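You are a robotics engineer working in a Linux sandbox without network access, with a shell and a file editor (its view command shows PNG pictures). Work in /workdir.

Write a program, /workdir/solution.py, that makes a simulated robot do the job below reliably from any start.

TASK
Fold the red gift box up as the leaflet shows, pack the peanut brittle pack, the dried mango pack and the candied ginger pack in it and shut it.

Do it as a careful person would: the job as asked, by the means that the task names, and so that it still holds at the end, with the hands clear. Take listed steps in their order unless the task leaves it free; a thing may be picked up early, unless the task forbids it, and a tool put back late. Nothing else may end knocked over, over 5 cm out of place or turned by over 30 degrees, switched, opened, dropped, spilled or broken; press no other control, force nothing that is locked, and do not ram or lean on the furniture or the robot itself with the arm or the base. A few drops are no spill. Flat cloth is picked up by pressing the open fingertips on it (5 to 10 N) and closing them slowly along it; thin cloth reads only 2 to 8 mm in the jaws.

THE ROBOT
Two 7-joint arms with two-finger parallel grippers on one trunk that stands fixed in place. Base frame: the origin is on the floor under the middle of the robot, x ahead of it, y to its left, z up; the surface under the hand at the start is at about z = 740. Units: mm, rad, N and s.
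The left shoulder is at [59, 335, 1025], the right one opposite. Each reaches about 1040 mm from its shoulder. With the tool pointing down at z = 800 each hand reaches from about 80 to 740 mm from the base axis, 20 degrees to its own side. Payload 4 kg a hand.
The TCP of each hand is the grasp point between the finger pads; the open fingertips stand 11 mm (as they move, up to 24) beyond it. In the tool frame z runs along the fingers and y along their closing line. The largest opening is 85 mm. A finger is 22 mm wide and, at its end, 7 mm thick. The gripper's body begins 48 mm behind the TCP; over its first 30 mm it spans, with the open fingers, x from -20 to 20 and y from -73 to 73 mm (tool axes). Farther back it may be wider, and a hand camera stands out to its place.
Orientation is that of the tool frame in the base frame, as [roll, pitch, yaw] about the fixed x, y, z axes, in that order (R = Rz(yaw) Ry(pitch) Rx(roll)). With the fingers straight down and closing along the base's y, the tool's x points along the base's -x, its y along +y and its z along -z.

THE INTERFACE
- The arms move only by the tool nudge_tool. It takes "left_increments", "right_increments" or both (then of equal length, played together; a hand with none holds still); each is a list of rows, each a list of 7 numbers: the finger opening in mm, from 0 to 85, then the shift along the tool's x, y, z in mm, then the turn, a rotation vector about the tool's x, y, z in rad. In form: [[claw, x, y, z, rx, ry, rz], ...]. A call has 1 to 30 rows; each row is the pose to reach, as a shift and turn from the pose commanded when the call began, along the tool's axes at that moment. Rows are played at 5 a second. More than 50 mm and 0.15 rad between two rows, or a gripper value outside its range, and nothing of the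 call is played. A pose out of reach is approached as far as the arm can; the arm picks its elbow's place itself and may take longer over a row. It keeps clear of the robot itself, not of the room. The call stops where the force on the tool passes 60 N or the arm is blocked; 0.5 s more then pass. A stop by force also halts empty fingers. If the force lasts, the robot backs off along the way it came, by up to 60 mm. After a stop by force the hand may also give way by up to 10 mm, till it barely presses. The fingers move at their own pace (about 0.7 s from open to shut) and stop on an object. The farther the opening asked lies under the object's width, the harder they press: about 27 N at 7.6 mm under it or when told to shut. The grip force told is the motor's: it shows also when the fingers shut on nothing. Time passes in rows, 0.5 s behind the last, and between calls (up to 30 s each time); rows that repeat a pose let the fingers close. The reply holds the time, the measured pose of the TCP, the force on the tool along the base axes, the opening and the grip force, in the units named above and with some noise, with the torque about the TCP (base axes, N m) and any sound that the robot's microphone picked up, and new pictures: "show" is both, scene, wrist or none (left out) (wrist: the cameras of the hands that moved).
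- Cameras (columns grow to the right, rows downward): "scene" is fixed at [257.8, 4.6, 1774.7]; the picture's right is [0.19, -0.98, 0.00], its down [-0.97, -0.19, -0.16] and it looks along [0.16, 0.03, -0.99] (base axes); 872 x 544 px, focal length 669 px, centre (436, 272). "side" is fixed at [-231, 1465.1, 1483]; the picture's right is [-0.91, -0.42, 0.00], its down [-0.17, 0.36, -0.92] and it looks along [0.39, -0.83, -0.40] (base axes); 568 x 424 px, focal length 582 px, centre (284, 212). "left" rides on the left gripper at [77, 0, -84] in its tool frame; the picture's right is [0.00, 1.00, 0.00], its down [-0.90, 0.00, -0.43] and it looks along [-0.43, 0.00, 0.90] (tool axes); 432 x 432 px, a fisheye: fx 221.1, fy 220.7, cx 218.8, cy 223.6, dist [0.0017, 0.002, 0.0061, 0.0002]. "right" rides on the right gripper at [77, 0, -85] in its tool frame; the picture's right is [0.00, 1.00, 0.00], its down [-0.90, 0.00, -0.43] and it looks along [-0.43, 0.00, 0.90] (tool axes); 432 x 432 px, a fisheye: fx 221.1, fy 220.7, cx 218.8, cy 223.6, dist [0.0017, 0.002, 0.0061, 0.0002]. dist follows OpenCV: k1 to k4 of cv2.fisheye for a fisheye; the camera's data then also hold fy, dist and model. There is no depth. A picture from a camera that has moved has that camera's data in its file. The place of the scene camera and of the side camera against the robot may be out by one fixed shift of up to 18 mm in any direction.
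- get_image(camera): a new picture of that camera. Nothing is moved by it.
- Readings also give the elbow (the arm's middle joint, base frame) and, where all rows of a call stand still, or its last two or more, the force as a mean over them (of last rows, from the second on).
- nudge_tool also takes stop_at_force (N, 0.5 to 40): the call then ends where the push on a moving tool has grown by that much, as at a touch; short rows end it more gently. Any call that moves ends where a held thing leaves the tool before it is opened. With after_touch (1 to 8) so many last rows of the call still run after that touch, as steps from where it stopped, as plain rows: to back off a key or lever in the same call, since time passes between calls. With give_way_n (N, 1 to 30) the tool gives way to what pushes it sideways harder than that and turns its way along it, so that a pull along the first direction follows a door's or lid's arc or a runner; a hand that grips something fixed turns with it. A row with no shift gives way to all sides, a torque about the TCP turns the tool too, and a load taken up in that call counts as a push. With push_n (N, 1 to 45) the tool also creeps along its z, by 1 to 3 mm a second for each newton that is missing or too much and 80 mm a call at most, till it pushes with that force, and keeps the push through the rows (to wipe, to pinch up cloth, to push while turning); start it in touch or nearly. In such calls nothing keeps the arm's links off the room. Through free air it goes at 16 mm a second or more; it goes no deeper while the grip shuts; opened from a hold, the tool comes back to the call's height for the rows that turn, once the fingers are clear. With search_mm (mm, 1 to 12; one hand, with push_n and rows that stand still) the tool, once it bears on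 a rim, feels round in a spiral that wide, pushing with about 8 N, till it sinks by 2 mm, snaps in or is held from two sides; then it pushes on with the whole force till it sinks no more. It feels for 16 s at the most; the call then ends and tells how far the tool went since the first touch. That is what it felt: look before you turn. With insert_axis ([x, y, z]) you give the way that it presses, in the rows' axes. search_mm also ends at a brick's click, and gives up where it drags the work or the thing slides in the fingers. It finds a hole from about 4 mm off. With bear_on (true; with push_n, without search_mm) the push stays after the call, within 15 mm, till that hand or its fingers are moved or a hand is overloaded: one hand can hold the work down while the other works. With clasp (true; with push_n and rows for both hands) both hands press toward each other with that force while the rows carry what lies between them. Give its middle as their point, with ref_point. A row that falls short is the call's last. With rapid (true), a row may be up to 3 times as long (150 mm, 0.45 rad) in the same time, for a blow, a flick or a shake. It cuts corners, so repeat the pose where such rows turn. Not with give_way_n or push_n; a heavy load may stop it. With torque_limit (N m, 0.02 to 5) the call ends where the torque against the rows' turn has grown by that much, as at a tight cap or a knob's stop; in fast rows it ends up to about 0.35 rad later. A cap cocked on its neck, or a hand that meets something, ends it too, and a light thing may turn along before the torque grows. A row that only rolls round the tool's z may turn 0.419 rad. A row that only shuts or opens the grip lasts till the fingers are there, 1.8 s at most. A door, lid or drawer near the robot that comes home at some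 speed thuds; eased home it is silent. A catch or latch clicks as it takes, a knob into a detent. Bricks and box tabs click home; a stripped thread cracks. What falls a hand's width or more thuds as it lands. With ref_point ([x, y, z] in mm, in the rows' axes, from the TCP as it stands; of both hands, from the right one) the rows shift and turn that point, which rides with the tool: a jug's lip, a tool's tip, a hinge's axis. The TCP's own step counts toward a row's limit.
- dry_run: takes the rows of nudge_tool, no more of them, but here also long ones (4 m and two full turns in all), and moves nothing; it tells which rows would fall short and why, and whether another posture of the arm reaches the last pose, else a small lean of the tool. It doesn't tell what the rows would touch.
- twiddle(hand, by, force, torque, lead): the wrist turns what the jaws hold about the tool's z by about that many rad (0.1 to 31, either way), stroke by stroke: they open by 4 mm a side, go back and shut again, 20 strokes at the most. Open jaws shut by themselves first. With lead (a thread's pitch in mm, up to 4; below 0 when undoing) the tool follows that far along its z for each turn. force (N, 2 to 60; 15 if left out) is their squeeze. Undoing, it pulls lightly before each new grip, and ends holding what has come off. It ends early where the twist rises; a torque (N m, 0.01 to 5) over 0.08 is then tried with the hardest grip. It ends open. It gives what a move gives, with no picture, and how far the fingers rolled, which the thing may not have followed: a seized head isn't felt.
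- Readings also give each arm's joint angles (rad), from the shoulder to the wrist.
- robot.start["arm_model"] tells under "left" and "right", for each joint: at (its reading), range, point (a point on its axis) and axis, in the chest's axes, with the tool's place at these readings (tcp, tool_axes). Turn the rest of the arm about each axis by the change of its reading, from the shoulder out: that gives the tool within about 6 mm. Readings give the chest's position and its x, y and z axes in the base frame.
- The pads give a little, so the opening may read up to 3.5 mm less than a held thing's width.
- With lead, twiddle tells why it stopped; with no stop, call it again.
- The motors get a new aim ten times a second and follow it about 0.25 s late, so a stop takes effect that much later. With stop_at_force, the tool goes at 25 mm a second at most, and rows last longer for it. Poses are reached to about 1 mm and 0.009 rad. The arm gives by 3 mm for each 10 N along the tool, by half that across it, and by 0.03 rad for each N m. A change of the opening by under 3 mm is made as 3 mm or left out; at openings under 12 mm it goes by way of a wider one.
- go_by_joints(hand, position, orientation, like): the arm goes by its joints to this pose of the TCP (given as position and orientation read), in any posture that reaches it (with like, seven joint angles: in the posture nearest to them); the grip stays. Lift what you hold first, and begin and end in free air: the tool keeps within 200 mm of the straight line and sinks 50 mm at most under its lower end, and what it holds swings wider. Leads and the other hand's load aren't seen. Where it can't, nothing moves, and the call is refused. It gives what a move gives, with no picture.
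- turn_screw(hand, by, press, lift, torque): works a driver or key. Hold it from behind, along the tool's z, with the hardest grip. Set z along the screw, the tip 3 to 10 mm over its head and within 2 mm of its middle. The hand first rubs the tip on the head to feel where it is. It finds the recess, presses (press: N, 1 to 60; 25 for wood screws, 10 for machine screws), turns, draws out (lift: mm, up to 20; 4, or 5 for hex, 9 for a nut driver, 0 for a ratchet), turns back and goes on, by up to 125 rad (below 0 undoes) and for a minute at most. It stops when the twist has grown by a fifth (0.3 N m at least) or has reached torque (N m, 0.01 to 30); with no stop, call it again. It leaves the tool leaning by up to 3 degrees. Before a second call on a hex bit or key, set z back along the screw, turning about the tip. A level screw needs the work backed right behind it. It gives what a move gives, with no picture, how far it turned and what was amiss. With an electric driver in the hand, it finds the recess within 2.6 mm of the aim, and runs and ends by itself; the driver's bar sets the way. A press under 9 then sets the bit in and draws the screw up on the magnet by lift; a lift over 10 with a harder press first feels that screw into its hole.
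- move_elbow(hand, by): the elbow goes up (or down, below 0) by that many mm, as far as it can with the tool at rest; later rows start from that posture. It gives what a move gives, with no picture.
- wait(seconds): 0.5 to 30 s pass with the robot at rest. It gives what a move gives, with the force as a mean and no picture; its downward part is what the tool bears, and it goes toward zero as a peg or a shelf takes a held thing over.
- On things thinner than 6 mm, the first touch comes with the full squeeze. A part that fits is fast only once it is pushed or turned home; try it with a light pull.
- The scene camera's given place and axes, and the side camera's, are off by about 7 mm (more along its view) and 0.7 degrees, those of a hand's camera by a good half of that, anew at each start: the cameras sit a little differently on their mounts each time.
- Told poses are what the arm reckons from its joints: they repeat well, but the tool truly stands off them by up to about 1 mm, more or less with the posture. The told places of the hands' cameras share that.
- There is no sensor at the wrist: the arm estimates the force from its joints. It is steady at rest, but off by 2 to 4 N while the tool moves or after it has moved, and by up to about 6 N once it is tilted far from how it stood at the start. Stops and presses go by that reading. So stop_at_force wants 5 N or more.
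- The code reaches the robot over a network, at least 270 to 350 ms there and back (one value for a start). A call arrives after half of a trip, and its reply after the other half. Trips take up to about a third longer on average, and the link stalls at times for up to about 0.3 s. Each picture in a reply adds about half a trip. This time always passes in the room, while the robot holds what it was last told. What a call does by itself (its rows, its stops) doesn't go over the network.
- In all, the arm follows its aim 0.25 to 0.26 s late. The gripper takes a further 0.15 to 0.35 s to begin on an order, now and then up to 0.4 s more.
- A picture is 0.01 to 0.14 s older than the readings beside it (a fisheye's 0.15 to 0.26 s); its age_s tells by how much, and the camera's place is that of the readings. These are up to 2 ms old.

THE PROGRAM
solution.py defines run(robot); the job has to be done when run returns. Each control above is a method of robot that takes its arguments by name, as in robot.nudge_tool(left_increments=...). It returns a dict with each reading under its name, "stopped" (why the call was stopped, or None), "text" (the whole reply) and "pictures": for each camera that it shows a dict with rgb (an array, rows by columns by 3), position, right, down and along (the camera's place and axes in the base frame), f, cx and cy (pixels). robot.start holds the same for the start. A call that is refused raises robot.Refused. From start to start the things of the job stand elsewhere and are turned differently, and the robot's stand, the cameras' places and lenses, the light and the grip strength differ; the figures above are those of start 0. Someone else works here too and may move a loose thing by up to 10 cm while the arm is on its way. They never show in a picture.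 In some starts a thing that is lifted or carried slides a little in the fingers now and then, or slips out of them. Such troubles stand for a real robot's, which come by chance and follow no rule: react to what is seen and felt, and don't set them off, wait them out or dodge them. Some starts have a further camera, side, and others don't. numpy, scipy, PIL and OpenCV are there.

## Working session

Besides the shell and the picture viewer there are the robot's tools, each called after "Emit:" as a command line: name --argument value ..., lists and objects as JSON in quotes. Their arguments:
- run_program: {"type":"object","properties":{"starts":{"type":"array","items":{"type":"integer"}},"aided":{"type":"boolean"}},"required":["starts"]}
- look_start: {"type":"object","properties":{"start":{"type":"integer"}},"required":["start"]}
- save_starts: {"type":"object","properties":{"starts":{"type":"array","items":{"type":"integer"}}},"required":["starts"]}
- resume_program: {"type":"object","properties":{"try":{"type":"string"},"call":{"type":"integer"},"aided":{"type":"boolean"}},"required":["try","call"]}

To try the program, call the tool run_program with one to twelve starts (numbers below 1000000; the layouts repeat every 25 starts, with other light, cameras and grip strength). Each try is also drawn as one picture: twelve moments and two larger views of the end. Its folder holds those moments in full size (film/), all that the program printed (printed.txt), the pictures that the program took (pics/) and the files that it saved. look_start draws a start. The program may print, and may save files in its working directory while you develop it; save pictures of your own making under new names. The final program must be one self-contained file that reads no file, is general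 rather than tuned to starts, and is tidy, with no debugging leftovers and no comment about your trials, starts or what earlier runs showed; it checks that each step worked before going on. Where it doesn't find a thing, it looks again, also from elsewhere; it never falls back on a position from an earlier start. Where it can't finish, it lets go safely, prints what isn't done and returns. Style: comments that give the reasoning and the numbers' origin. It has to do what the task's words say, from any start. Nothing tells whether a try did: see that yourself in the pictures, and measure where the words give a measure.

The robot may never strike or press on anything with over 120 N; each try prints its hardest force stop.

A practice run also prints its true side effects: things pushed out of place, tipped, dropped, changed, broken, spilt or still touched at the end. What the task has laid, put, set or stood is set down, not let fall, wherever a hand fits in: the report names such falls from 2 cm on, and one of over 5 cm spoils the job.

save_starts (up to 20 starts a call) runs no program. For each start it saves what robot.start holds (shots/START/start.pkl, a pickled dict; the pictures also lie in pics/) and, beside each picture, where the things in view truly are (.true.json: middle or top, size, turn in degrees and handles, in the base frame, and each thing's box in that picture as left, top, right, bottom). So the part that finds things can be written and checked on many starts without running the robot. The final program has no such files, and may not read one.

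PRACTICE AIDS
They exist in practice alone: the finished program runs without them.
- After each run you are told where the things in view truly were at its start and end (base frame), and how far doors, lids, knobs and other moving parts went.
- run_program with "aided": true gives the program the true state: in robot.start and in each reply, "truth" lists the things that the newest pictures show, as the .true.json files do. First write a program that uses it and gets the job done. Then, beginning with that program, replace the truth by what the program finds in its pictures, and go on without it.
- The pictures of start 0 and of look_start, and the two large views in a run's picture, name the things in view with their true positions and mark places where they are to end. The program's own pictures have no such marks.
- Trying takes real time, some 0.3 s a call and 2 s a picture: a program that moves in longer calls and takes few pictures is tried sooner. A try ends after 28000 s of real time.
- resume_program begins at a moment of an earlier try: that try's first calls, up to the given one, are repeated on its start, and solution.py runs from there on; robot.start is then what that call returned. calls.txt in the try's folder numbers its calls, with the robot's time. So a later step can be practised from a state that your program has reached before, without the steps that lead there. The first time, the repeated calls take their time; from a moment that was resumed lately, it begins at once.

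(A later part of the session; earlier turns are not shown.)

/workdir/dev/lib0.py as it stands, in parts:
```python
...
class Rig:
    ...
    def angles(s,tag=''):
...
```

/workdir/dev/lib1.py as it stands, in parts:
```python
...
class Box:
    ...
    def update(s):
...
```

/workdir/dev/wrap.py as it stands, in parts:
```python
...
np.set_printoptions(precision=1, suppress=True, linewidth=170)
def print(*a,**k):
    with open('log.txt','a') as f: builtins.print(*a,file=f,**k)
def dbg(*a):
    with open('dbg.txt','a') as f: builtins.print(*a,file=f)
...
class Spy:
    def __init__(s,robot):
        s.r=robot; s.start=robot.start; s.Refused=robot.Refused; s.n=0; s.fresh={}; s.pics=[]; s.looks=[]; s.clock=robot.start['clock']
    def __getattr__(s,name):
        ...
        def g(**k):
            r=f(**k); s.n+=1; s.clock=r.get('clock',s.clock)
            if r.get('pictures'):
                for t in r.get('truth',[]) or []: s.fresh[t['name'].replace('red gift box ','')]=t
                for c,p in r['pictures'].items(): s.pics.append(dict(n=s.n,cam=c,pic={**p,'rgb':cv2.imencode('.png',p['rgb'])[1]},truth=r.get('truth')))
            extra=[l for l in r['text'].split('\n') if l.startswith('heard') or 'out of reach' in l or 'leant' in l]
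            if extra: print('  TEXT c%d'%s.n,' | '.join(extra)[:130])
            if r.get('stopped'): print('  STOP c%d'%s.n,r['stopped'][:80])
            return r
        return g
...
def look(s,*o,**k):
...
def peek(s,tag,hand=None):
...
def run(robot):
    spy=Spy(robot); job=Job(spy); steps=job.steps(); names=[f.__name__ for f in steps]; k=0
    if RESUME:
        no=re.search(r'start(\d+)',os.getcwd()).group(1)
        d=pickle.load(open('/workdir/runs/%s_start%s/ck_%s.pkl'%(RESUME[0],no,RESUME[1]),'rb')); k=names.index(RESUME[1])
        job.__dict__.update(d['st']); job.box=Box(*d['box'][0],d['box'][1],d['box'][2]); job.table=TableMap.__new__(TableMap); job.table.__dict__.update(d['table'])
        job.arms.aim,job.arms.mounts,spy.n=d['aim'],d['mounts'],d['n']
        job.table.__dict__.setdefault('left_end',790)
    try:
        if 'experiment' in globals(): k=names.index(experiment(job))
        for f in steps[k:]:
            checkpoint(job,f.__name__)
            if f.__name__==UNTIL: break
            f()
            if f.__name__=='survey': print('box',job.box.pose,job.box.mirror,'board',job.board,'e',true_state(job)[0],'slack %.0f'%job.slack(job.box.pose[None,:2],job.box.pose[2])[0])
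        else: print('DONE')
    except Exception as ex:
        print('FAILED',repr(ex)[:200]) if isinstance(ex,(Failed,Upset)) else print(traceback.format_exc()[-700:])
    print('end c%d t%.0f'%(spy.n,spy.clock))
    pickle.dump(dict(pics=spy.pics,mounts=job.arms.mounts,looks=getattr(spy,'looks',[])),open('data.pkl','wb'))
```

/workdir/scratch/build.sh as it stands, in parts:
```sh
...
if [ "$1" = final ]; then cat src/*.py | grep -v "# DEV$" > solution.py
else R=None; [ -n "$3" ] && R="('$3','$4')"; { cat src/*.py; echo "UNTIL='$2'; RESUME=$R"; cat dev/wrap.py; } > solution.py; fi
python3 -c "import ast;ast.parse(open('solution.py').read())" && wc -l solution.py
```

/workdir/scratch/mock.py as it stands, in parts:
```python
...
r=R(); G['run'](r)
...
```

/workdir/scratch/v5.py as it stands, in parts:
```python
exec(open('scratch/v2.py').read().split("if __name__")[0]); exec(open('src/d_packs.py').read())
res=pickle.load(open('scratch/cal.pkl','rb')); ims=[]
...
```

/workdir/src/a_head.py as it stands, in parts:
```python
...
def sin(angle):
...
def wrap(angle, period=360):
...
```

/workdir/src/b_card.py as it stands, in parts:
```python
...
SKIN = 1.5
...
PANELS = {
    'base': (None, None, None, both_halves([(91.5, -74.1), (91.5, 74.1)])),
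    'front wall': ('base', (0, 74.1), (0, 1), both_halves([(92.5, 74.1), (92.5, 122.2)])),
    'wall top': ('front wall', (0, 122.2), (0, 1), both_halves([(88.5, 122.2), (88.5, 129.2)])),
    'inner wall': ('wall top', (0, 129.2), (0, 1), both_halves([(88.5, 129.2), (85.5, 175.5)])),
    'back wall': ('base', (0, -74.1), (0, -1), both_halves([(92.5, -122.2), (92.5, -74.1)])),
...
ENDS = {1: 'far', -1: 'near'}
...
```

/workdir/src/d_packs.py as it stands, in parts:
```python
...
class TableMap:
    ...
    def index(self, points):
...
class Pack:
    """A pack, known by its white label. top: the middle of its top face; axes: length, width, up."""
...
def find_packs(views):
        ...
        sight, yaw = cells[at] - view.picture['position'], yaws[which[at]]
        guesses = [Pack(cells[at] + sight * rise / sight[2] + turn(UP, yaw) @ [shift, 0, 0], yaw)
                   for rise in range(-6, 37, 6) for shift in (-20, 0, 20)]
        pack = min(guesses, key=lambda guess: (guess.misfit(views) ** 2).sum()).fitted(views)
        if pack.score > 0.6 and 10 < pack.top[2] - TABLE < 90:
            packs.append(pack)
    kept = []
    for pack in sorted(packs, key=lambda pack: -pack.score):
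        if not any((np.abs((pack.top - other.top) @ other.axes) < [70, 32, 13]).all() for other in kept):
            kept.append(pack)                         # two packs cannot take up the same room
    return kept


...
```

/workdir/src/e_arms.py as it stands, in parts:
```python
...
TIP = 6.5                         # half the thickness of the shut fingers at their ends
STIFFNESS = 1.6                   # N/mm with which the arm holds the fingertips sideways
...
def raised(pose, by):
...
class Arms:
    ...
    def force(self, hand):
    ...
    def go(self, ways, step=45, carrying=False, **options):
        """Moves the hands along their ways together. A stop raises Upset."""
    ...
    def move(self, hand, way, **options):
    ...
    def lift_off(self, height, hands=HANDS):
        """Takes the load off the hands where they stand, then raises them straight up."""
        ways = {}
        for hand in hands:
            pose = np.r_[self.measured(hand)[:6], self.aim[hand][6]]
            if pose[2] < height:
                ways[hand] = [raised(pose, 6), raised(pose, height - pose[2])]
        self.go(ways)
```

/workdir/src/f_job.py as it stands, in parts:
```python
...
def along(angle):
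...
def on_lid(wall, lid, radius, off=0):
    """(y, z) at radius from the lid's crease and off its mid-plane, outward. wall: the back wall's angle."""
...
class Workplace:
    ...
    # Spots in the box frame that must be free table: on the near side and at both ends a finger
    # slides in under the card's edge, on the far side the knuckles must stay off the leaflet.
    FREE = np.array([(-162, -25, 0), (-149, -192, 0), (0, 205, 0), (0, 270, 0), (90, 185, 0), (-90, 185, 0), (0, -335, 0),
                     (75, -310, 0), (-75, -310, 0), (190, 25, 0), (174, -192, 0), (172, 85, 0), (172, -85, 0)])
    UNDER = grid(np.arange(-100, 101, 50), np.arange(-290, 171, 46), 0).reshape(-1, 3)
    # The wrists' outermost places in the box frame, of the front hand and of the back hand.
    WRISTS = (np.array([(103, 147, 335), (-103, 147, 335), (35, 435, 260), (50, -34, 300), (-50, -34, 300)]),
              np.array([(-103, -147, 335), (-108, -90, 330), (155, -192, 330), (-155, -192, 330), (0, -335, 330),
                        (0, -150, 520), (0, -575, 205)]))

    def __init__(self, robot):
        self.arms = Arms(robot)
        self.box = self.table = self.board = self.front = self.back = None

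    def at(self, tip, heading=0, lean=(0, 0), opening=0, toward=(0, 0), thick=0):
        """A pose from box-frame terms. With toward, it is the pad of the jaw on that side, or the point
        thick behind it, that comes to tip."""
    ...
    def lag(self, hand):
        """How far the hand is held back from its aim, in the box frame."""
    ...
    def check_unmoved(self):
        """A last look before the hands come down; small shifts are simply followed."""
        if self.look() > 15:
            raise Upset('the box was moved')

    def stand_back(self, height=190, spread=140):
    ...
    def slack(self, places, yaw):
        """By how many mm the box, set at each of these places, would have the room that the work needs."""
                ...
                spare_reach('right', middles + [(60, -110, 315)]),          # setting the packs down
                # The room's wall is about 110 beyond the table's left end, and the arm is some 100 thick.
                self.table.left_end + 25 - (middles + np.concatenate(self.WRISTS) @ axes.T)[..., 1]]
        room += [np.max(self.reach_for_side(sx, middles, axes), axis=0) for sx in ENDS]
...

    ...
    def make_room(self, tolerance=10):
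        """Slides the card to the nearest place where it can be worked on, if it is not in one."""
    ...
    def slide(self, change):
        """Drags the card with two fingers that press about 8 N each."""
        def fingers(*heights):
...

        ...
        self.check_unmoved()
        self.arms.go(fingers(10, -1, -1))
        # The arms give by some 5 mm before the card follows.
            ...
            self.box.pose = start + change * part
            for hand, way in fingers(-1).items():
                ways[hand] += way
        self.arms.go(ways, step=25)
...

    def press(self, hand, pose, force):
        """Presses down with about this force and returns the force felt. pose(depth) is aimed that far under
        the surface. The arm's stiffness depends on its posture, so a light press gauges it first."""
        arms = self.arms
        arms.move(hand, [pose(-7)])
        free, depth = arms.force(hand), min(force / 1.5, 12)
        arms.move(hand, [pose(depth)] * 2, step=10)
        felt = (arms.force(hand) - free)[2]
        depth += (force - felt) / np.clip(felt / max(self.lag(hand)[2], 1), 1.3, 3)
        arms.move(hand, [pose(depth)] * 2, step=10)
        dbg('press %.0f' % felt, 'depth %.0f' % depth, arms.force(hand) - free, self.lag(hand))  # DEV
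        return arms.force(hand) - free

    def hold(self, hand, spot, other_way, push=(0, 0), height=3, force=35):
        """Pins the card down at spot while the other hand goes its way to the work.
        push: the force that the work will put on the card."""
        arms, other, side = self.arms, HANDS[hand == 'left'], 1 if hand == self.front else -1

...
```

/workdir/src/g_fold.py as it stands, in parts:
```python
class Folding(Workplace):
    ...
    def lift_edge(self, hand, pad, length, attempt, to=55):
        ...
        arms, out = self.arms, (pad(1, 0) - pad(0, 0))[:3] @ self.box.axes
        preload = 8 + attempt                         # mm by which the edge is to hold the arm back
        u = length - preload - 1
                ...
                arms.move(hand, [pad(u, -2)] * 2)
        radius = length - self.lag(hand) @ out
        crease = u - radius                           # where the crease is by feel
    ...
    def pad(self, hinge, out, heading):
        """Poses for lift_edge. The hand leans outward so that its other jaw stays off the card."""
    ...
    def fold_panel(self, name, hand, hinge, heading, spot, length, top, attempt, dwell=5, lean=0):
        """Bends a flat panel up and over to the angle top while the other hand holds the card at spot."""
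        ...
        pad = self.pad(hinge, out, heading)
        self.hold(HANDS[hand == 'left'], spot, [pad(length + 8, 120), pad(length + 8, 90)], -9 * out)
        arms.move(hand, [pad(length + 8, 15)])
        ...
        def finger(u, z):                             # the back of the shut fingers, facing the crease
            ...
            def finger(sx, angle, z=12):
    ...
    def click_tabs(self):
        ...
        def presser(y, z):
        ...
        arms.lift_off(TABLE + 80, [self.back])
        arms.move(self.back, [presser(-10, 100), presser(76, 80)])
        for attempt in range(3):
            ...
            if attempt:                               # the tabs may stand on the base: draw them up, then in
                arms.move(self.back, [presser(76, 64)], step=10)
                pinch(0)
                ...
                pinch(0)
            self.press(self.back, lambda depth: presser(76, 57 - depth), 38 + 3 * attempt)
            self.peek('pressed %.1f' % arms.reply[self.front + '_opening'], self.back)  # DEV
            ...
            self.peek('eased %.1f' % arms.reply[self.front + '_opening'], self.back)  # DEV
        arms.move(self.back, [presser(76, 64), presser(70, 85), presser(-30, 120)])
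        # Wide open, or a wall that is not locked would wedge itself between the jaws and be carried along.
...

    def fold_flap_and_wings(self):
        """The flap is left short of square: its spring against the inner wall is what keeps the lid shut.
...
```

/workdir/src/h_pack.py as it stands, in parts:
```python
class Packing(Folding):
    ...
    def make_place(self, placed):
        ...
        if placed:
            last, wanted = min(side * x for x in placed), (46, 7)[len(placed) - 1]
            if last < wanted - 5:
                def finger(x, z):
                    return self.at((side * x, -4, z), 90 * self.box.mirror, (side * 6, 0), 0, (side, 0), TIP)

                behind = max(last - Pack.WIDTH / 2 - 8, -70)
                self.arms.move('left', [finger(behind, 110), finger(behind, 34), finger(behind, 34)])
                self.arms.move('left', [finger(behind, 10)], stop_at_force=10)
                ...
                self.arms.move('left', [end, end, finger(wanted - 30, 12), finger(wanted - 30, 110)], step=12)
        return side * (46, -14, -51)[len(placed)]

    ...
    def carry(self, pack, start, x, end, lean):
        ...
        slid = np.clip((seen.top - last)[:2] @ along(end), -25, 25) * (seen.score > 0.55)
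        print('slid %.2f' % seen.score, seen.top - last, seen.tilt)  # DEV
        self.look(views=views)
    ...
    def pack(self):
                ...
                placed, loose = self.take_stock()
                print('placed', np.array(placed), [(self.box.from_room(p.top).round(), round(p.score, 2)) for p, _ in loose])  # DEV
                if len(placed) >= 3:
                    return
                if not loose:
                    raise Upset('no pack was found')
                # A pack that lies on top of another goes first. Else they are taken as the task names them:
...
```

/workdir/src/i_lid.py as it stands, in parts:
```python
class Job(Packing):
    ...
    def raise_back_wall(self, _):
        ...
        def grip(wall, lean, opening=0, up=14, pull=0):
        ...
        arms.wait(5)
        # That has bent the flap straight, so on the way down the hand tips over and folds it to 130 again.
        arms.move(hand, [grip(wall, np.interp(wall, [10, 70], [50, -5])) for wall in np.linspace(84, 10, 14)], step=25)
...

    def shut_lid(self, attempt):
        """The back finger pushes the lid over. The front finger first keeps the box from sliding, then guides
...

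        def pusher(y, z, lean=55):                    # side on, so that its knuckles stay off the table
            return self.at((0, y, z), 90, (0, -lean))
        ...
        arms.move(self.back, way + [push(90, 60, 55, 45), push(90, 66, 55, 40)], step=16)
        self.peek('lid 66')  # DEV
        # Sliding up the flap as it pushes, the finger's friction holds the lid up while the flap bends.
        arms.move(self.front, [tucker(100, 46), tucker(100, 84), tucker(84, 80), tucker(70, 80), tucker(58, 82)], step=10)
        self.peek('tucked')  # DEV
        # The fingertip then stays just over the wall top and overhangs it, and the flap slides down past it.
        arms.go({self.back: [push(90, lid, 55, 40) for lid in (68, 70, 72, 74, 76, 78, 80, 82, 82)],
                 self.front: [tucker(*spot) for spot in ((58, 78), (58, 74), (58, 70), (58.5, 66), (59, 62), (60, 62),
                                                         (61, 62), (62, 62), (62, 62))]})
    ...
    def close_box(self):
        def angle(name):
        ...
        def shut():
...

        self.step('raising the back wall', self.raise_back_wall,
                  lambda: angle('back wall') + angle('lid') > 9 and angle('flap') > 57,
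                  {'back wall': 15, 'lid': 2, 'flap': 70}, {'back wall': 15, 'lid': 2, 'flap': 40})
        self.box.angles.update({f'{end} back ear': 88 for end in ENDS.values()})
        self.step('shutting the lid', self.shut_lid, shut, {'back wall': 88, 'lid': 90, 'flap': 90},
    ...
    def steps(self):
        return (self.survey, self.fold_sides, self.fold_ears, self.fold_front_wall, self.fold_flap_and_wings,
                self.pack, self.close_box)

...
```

View /workdir/scratch/m.png

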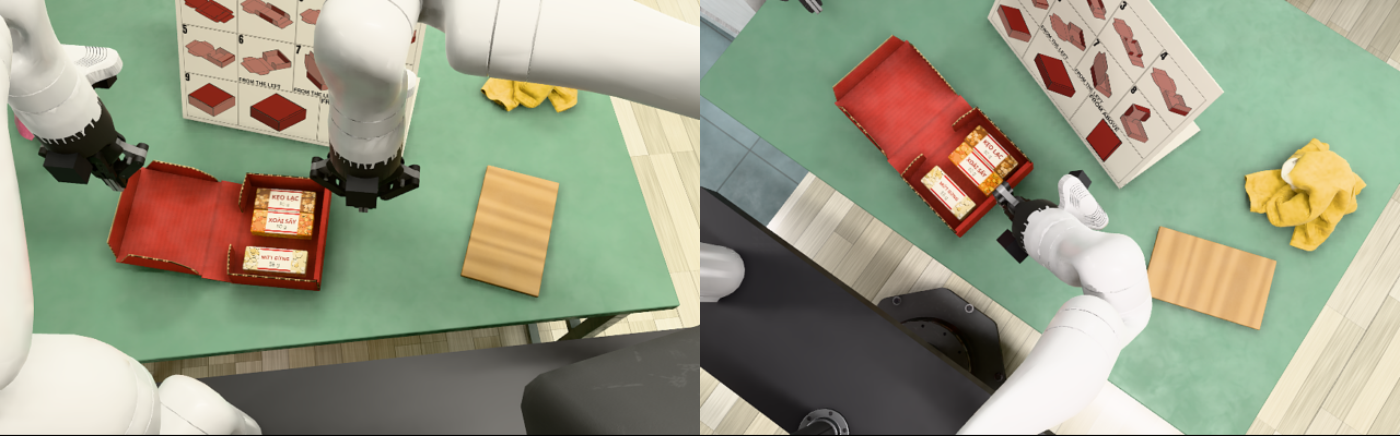

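```bash
cd /workdir; sed -n 1,30p scratch/ov.py | cut -c1-220; python3 scratch/ov.py runs/036_start22 250 271
```

```text
"""overlay: ov.py run_dir call [call...] ; draws masks edges for pictures with those call numbers"""
import sys,pickle,glob
exec(''.join(open(f).read() for f in sorted(glob.glob('/workdir/src/[a-d]*.py'))))
def load(run):
    D=pickle.load(open(f'/workdir/runs/{run}/data.pkl','rb'))
    for p in D['pics']: p['pic']['rgb']=cv2.imdecode(p['pic']['rgb'],1)
    return D
def draw(v,box=None):
    im=v.picture['rgb'][:,:,::-1].copy()
    if box is not None:
        for f in v.pixels(box.to_room(folded(box.angles)))[::2]: cv2.polylines(im,[f.round().astype(np.int32)],True,(255,255,0),1)
    for u,w in v.edge_pixels(v.rgb[...,0]-v.rgb[...,1]): im[int(round(w)),int(round(u))]=(0,255,255)
    for u,w in v.samples(v.green): im[int(w),int(u)]=(255,0,0)
    return im
if __name__=='__main__':
    ims=[]
    for a in sys.argv[1:]:
        if '_' in a: D=load(a); continue
        p=[p for p in D['pics'] if p['n']==int(a)][0]; im=draw(View(p['pic'],D['mounts'][p['cam']])); cv2.putText(im,a+p['cam'][0],(5,20),0,0.6,(0,255,255),2); ims.append(im)
    k=3 if len(ims)>4 or len(ims)==3 else 2
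    while len(ims)%k: ims.append(ims[0]*0)
    cv2.imwrite('/workdir/scratch/m.png',np.vstack([np.hstack(ims[i:i+k]) for i in range(0,len(ims),k)]))Traceback (most recent call last):
  File "/workdir/scratch/ov.py", line 18, in <module>
    if '_' in a: D=load(a); continue
                   ~~~~^^^
  File "/workdir/scratch/ov.py", line 5, in load
    D=pickle.load(open(f'/workdir/runs/{run}/data.pkl','rb'))
                  ~~~~^^^^^^^^^^^^^^^^^^^^^^^^^^^^^^^^^^^^^^
FileNotFoundError: [Errno 2] No such file or directory: '/workdir/runs/runs/036_start22/data.pkl'
```

View /workdir/scratch/m.png

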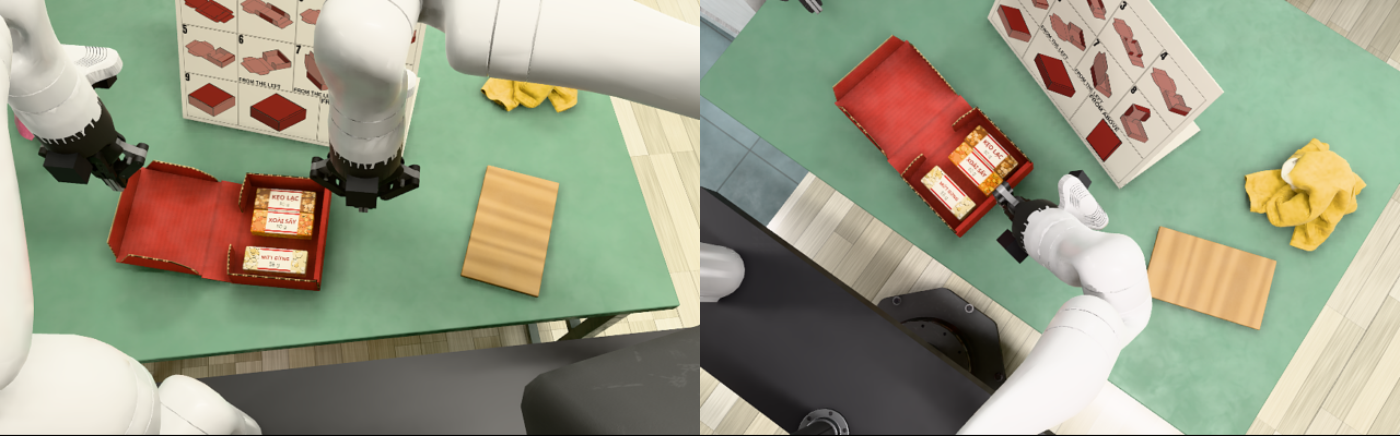

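```bash
cd /workdir; python3 scratch/ov.py 036_start22 249 250 255 256; grep -E "^ c(24|25|26|27)" runs/036_start22/dbg.txt | cut -c1-100
```

```text
 c24 t54 cost0.01 mv122 e-0.7,0.6,-0.3 
 c27 t58 cost0.03 mv2 e1.1,1.5,-0.4 
 c247 t446 cost0.01 mv6 e-1.0,-0.2,0.2 fl=78/83
 c250 t451 cost0.12 mv11 e5.6,2.9,-1.1 
 c256 t457 cost0.10 mv3 e4.6,2.5,-0.7 
 c268 t488 cost0.01 mv7 e-1.1,-0.9,-0.1 Nwg=92/90
 c271 t493 cost0.13 mv4 e0.6,1.5,0.5 
 c277 t499 cost0.09 mv3 e-0.6,-0.1,0.1 
```

View /workdir/scratch/m.png

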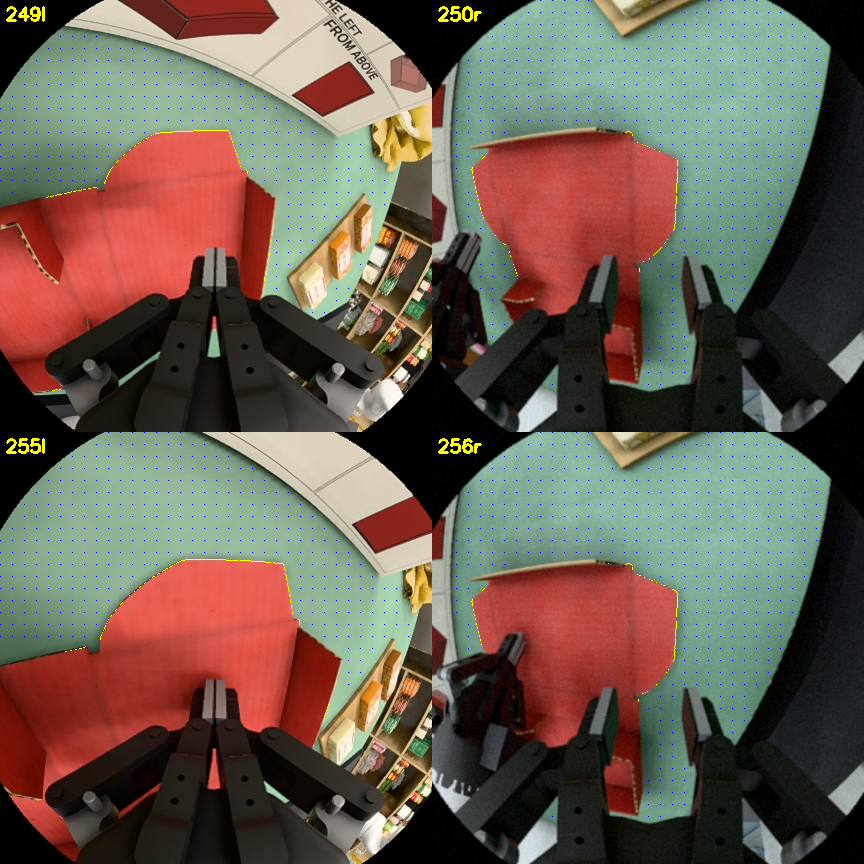

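```bash
cd /workdir; cat > scratch/sub.py <<'E'
def sub(f,a,b):
    f='/workdir/'+f; s=open(f).read(); assert s.count(a)==1,(f,a[:70],s.count(a)); open(f,'w').write(s.replace(a,b))
def between(f,a,b,new):
    f='/workdir/'+f; s=open(f).read(); i=s.index(a); j=s.index(b,i) if b else len(s); open(f,'w').write(s[:i]+new+s[j:])
E
PYTHONPATH=scratch python3 - <<'E'
from sub import *
between('src/f_job.py','    def press(','    def hold(','''    def press(self, hand, pose, force):
        """Presses down with about this force and returns the force felt. pose(depth) is aimed that far under
        the surface. With its posture the arm is 1 to 4.5 N/mm stiff, so the depth is felt for. Much more
        than 30 of it counts as a blocked arm."""
        arms, depth = self.arms, 8
        arms.move(hand, [pose(-7)])
        free = arms.force(hand)
        for _ in range(3):
            arms.move(hand, [pose(depth)] * 2, step=10)
            felt = arms.force(hand) - free
            if felt[2] > force - 4 or depth >= 31:
                break
            depth = min(depth + (force - felt[2]) / max(felt[2] / max(self.lag(hand)[2], 1), 1.2), 31)
        dbg('press depth %.0f' % depth, felt, self.lag(hand))  # DEV
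        return felt

''')
sub('src/f_job.py','''        self.look()

    def step(''','''        if spot[1] < PANELS['lid'][1][1]:             # under the finger the lid lies flat
            self.box.angles.update({'back wall': 0, 'lid': 0})
        self.look()

    def step(''')
sub('src/f_job.py','(0, -575, 205)]','(0, -460, 290)]')
sub('src/f_job.py','''                # The room's wall is about 110 beyond the table's left end, and the arm is some 100 thick.
                self.table.left_end + 25 -''','''                # The table's left end stands close to the room's wall, and the wrist is some 110 thick.
                self.table.left_end - 40 -''')
sub('src/f_job.py','''        """Drags the card with two fingers that press about 8 N each."""''','''        """Drags the card with two fingers that press about 15 N each."""''')
sub('src/f_job.py','fingers(10, -1, -1)','fingers(10, -5, -5)')
sub('src/f_job.py','fingers(-1).items()','fingers(-5).items()')
between('src/g_fold.py','        preload = 8 + attempt','        radius = length','''        arms.move(hand, [pad(length + 8, 6), *[pad(length + 8, -0.5)] * 2, pad(length + 5, -1.5)], step=12)
        free, u = arms.force(hand), length - 10
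        for _ in range(3):
            arms.move(hand, [pad(u, -2)] * 2, step=12)
            # The force that is read and the one that the arm's give tells are each some 3 N off.
            push = ((arms.force(hand) - free) @ self.box.axes + STIFFNESS * self.lag(hand)) @ out / 2
            dbg('lift', hand, 'u %.0f F %.0f lag %.1f' % (length - u, (arms.force(hand) - free) @ self.box.axes @ out, self.lag(hand) @ out))  # DEV
            missing = 13 + 1.5 * attempt - push
            if missing < 1:
                break
            u -= min(missing / STIFFNESS + 0.5, 5)
''')
sub('src/g_fold.py',"presser(76, 80)])","presser(71, 80)])")
sub('src/g_fold.py',"arms.move(self.back, [presser(76, 64)], step=10)","arms.move(self.back, [presser(71, 64)], step=10)")
sub('src/g_fold.py',"presser(76, 57 - depth), 38 + 3 * attempt)","presser(71, 57 - depth), 40)")
sub('src/g_fold.py',"[presser(76, 64), presser(70, 85)","[presser(71, 64), presser(66, 85)")
between('src/g_fold.py','    def fold_flap_and_wings',None,'''    def fold_on_lid(self, name, hinge, heading, spot, length, top, dwell, lean, least):
        def act(attempt):
            self.make_room()
            again = attempt > 0 and self.box.angles[name] > least - 15
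            self.fold_panel(name, self.back, hinge, heading, spot, length, top + 5 * again, attempt, dwell + 3 * again, lean)

        rest = {'back wall': self.box.angles['back wall']} if self.box.angles['back wall'] > 5 else {}
        self.step('folding the ' + name, act, lambda: self.box.angles[name] > least,
                  {name: least + 7, **rest}, {name: 35, **rest})

    def fold_flap(self):
        """The flap is left at about 70, short of square: its spring against the inner wall keeps the lid shut."""
        self.fold_on_lid('flap', (0, -260.1), 0, (0, -148), 39, 133, 5, 15, 60)

    def fold_wings(self):
        """The wings are left just past square, to pass inside the sides."""
        for sx, end in ENDS.items():
            self.fold_on_lid(end + ' wing', (sx * 87, -192), -90, (-sx * 50, -190), 40, 170, 2, 0, 89)
''')
sub('src/g_fold.py',"[pad(length + 8, 120), pad(length + 8, 90)], -9 * out)","[pad(length + 8, 130), pad(length + 8, 105)], -9 * out)")
sub('src/h_pack.py','(46, 7)[len(placed) - 1]','(46, 9)[len(placed) - 1]')
sub('src/h_pack.py','''                def finger(x, z):
                    return self.at((side * x, -4, z), 90 * self.box.mirror, (side * 6, 0), 0, (side, 0), TIP)

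                behind = max(last - Pack.WIDTH / 2 - 8, -70)
''','''                def finger(x, z):                     # at the height of a pack's top its back is 14 from its middle
                    return self.at((side * (x - 14), -4, z), 90 * self.box.mirror, (side * 6, 0))

                behind = max(last - Pack.WIDTH / 2 - 6, -60)
''')
sub('src/h_pack.py','(46, -14, -51)','(46, -14, -53)')
sub('src/d_packs.py','< [70, 32, 13]','< [70, 32, 16]')
between('src/i_lid.py',"        # That has bent the flap straight","    def shut_lid",'''        arms.move(hand, [grip(wall, -5) for wall in np.linspace(84, 15, 12)]
                  + [grip(15, -5, opening) for opening in (8, 8, 15, 15, 30, 30, 60, 60)] + [grip(15, -5, 60, 80)], step=25)

''')
between('src/i_lid.py',"        def pusher(y, z, lean=55)","        self.peek('lid 66')",'''        def pusher(y, z, lean=45):                    # side on, so that its knuckles stay off the table
            return self.at((0, y, z), 90, (0, -lean))

        def lift(wall):                               # the fingers' side, 12 above their tips, under the lid's end
            return pusher(*(on_lid(wall, 0, 138, SKIN) + 12 * along(-55) - 11 * along(35)), 35)

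        def push(wall, lid, radius, lean=45):         # the fingers are 22 wide, and the arm gives by about 5
            return pusher(*on_lid(wall, lid, radius, SKIN + 11 * abs(sin(wall + lid + lean)) - 5 * (lid > 20)), lean)

        def tucker(y, z):                             # (y, z) of the fingertip's corner
            return self.at((0, y - 2.5, z), 0, (0, 45), 0, (0, -1), TIP)

        sprung = self.box.angles['lid'] > 30
        arms.go({self.back: [pusher(-270, 190, 10), pusher(-200 if sprung else -292, 100, 22)],
                 self.front: [self.at((0, 120, 170), 0, (0, 30)), tucker(105, 80)]})
        self.check_unmoved()
        arms.move(self.front, [tucker(88, 42), tucker(76.5, 42)], step=20)
        if sprung:
            # It has been shut and has sprung open. The lid's crease is soft now, so the back wall itself is pushed.
            way = [pusher(-180, 30), pusher(-140, 16, 50)]
            way += [pusher(*on_lid(wall, 0, -12, SKIN + 11 * abs(sin(wall + 50)) - 3), 50) for wall in (40, 55, 70, 80, 90)]
            way += [pusher(-81, 50), push(90, 45, 8), push(90, 55, 20), push(90, 60, 40)]
        else:
            way = [pusher(-290, 12, 28)] + [lift(wall) for wall in (8, 16, 24, 32, 40, 48)]
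            way += [push(54, 8, 118, 40), push(62, 12, 100), push(76, 16, 80), push(87, 22, 65), push(89, 35, 58), push(89, 48, 55)]
        arms.move(self.back, way + [push(90, 58, 55), push(90, 64, 55, 40)], step=18)
''')
sub('src/i_lid.py',"[tucker(100, 46), tucker(100, 84), tucker(84, 80), tucker(70, 80), tucker(58, 82)]","[tucker(100, 46), tucker(100, 84), tucker(70, 83), tucker(58, 85)]")
sub('src/i_lid.py',"for lid in (68, 70, 72, 74, 76, 78, 80, 82, 82)]","for lid in (66, 68, 70, 72, 75, 78, 80, 82, 82)]")
sub('src/i_lid.py',"((58, 78), (58, 74), (58, 70), (58.5, 66), (59, 62)","((58, 81), (58, 76), (58, 71), (58.5, 66), (59, 62)")
sub('src/i_lid.py','''        self.step('raising the back wall', self.raise_back_wall,
                  lambda: angle('back wall') + angle('lid') > 9 and angle('flap') > 57,
                  {'back wall': 15, 'lid': 2, 'flap': 70}, {'back wall': 15, 'lid': 2, 'flap': 40})
''','''        self.step('raising the back wall', self.raise_back_wall, lambda: angle('back wall') + angle('lid') > 9,
                  {'back wall': 17, 'lid': 0, 'flap': 38}, {'back wall': 0, 'lid': 0, 'flap': 65})
        self.fold_flap()                              # the pull has bent it straight
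''')
sub('src/i_lid.py','self.fold_front_wall, self.fold_flap_and_wings,\n                self.pack','self.fold_front_wall, self.fold_wings, self.fold_flap,\n                self.pack')
sub('src/e_arms.py','''        """Takes the load off the hands where they stand, then raises them straight up."""''','''        """Takes the load off the hands where they stand, then raises them straight up and half upright."""''')
sub('src/e_arms.py','raised(pose, height - pose[2])]','raised(pose, height - pose[2]) * [1, 1, 1, 1, 0.5, 0.5, 1]]')
sub('dev/wrap.py',"""            if extra: print('  TEXT c%d'%s.n,' | '.join(extra)[:130])
            if r.get('stopped'): print('  STOP c%d'%s.n,r['stopped'][:80])
""","""            who=[q.name for q in traceback.extract_stack() if q.name not in ('g','go','move','act','<lambda>')][-1]
            if 'left_elbow' in r: s.elbow=max(s.elbow,(r['left_elbow'][1],who))
            if extra: print('  TEXT c%d'%s.n,who,re.sub('approached as far as the arm can: row \\\\d+ |\\\\(1 is at the shoulder\\\\)','',' | '.join(extra))[:110])
            if r.get('stopped'): print('  STOP c%d'%s.n,who,r['stopped'][15:75])
""")
sub('dev/wrap.py',"s.looks=[]; s.clock","s.looks=[]; s.elbow=(0,''); s.clock")
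sub('dev/wrap.py',"print('end c%d t%.0f'%(spy.n,spy.clock))","print('end c%d t%.0f'%(spy.n,spy.clock),'elbow',spy.elbow,'end',job.table and job.table.left_end)")
sub('dev/wrap.py',"def print(*a,**k):\n","def print(*a,**k):\n    a=[re.sub('; the commanded.*|np.float64|array','',str(q)) for q in a]\n")
sub('src/h_pack.py',"print('placed', np.array(placed), [","dbg('placed', np.array(placed), [")
sub('src/h_pack.py',"                    return\n                if not loose","                    print('placed', np.array(placed))  # DEV\n                    return\n                if not loose")
sub('src/h_pack.py',"print('slid %.2f'","dbg('slid %.2f'")
E
scratch/build.sh dev; for s in 2 20 13; do python3 scratch/mock.py $s | tail -7 | cut -c1-200; done
```

```text
1340 solution.py
box [337.  224.1   3.8] -1 board [ 363.8 -155.8  769.4] e None slack -104
 slide [337.  224.1   3.8] [ 48.   30.  -19.2] slack -104
placed [-53.   7.  49.]
DONE
end c377 t683 elbow (0, '') end 785.0

t 682.5999999999999 {('right', 'lift_off'): -69, ('right', 'stand_back'): -40}
box [345.2 205.2  -9.3] 1 board [ 323.3 -219.3  769.6] e None slack -36
 slide [345.2 205.2  -9.3] [48.   0.   0.3] slack -36
placed [-53.   7.  49.]
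DONE
end c379 t688 elbow (0, '') end 689.0

t 687.8 {}
box [431.   93.4   8.3] -1 board [ 555.8 -401.8  769.7] e None slack -45
 slide [431.   93.4   8.3] [ 40. -10. -17.] slack -45
placed [-53.   7.  49.]
DONE
end c377 t674 elbow (0, '') end 593.0

t 674.0000000000001 {}
```

```bash
cd /workdir; ls; wc -l src/*; cat scratch/build.sh; ls runs | tail -20
```

```text
__pycache__
dev
pics
runs
scratch
shots
solution.py
src
start0
   36 src/a_head.py
   57 src/b_card.py
  153 src/c_vision.py
  146 src/d_packs.py
  122 src/e_arms.py
  206 src/f_job.py
  235 src/g_fold.py
  179 src/h_pack.py
  109 src/i_lid.py
 1243 total
#!/bin/bash
# usage: build.sh final | build.sh dev [until] [run step]
cd /workdir
if [ "$1" = final ]; then cat src/*.py | grep -v "# DEV$" > solution.py
else R=None; [ -n "$3" ] && R="('$3','$4')"; { cat src/*.py; echo "UNTIL='$2'; RESUME=$R"; cat dev/wrap.py; } > solution.py; fi
python3 -c "import ast;ast.parse(open('solution.py').read())" && wc -l solution.py
031_start21
031_start4
031_start5
031_start9
032_start2
032_start3
032_start5
033_start2
033_start3
033_start5
034_start2
034_start3
034_start5
035_start3
036_start0
036_start13
036_start2
036_start20
036_start21
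036_start22
```

```bash
cd /workdir; cat src/a_head.py src/b_card.py
```

```text
"""Folds the red gift box, packs the three packs into it and shuts it. Units: mm, N, degrees."""
import re

import cv2
import numpy as np
from scipy.optimize import least_squares
from scipy.spatial.transform import Rotation

HANDS = ('left', 'right')
TABLE = 740.0                     # height of the table top
UP = np.array([0.0, 0.0, 1.0])


class Upset(Exception):
    """A move was stopped or things are not as they were seen: look again and begin the step anew."""


class Failed(Exception):
    """A step did not work, even when it was tried again."""


def sin(angle):
    return np.sin(np.radians(angle))


def cos(angle):
    return np.cos(np.radians(angle))


def turn(axis, angle):
    return Rotation.from_rotvec(np.radians(angle) * np.asarray(axis, float)).as_matrix()


def wrap(angle, period=360):
    return (angle + period / 2) % period - period / 2


# ---------------------------------------------------------------------------- the card
# Box frame: origin on the table under the middle of the base, x away from the robot, y toward
# the front wall (the lid lies at -y). The sizes are measured on the flat blank; it is 3 thick
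# and bends about its mid-plane.
SKIN = 1.5


def both_halves(half):
    """Outline of a panel that is symmetric in x, from its corners at x > 0."""
    return half + [(-x, y) for x, y in half[::-1]]


# name: parent, a point of its crease, the direction in which it lies from there, convex outline
PANELS = {
    'base': (None, None, None, both_halves([(91.5, -74.1), (91.5, 74.1)])),
    'front wall': ('base', (0, 74.1), (0, 1), both_halves([(92.5, 74.1), (92.5, 122.2)])),
    'wall top': ('front wall', (0, 122.2), (0, 1), both_halves([(88.5, 122.2), (88.5, 129.2)])),
    'inner wall': ('wall top', (0, 129.2), (0, 1), both_halves([(88.5, 129.2), (85.5, 175.5)])),
    'back wall': ('base', (0, -74.1), (0, -1), both_halves([(92.5, -122.2), (92.5, -74.1)])),
    'lid': ('back wall', (0, -122.2), (0, -1), both_halves([(87.5, -260.1), (87.5, -122.2)])),
    'flap': ('lid', (0, -260.1), (0, -1), both_halves([(70, -299), (82, -260.1)])),
}
ENDS = {1: 'far', -1: 'near'}
for _sx, _end in ENDS.items():
    for _name, _parent, _hinge, _out, _outline in (
            ('side', 'base', (91.5, 0), (1, 0), [(91.5, -70.8), (139.7, -70.8), (139.7, 70.8), (91.5, 70.8)]),
            ('front ear', _end + ' side', (0, 70.8), (0, 1),
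             [(94.5, 70.8), (137.5, 70.8), (137.5, 111), (127, 131), (94.5, 131)]),
            ('back ear', _end + ' side', (0, -70.8), (0, -1),
             [(94.5, -126), (127, -126), (137.5, -106), (137.5, -70.8), (94.5, -70.8)]),
            ('wing', 'lid', (87, 0), (1, 0),
             [(87, -252), (127, -238), (127, -172), (120, -155), (110, -140), (100, -131), (87, -128)])):
        PANELS[_end + ' ' + _name] = (_parent, (_sx * _hinge[0], _hinge[1]), (_sx * _out[0], _out[1]),
                                      [(_sx * x, y) for x, y in _outline])
CREASES = [name for name in PANELS if name != 'base']
# Extra corners along the last edge give every outline seven, so that all fit into one array.
OUTLINES = {name: np.r_[p[3][:-1], np.linspace(p[3][-1], p[3][0], 8 - len(p[3]), endpoint=False)]
            for name, p in PANELS.items()}


def folded(angles):
    """Corners of both faces of every panel in the box frame, with the creases at these angles."""
    place, faces = {None: (np.eye(3), np.zeros(3))}, []
    for name, (parent, hinge, out, _) in PANELS.items():
        rotation, shift = place[parent]
        if parent:
            x, y = out
            c, s = cos(angles[name]) - 1, sin(angles[name])
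            bend = np.array([[1 + c * x * x, 0, -s * x], [0, 1 + c * y * y, -s * y], [s * x, s * y, 1 + c]])
            pivot = np.array([*hinge, SKIN])
            rotation, shift = rotation @ bend, shift + rotation @ (pivot - bend @ pivot)
        place[name] = rotation, shift
        flat = OUTLINES[name] @ rotation[:, :2].T + shift
        faces += [flat, flat + 2 * SKIN * rotation[:, 2]]
    return np.array(faces)
```

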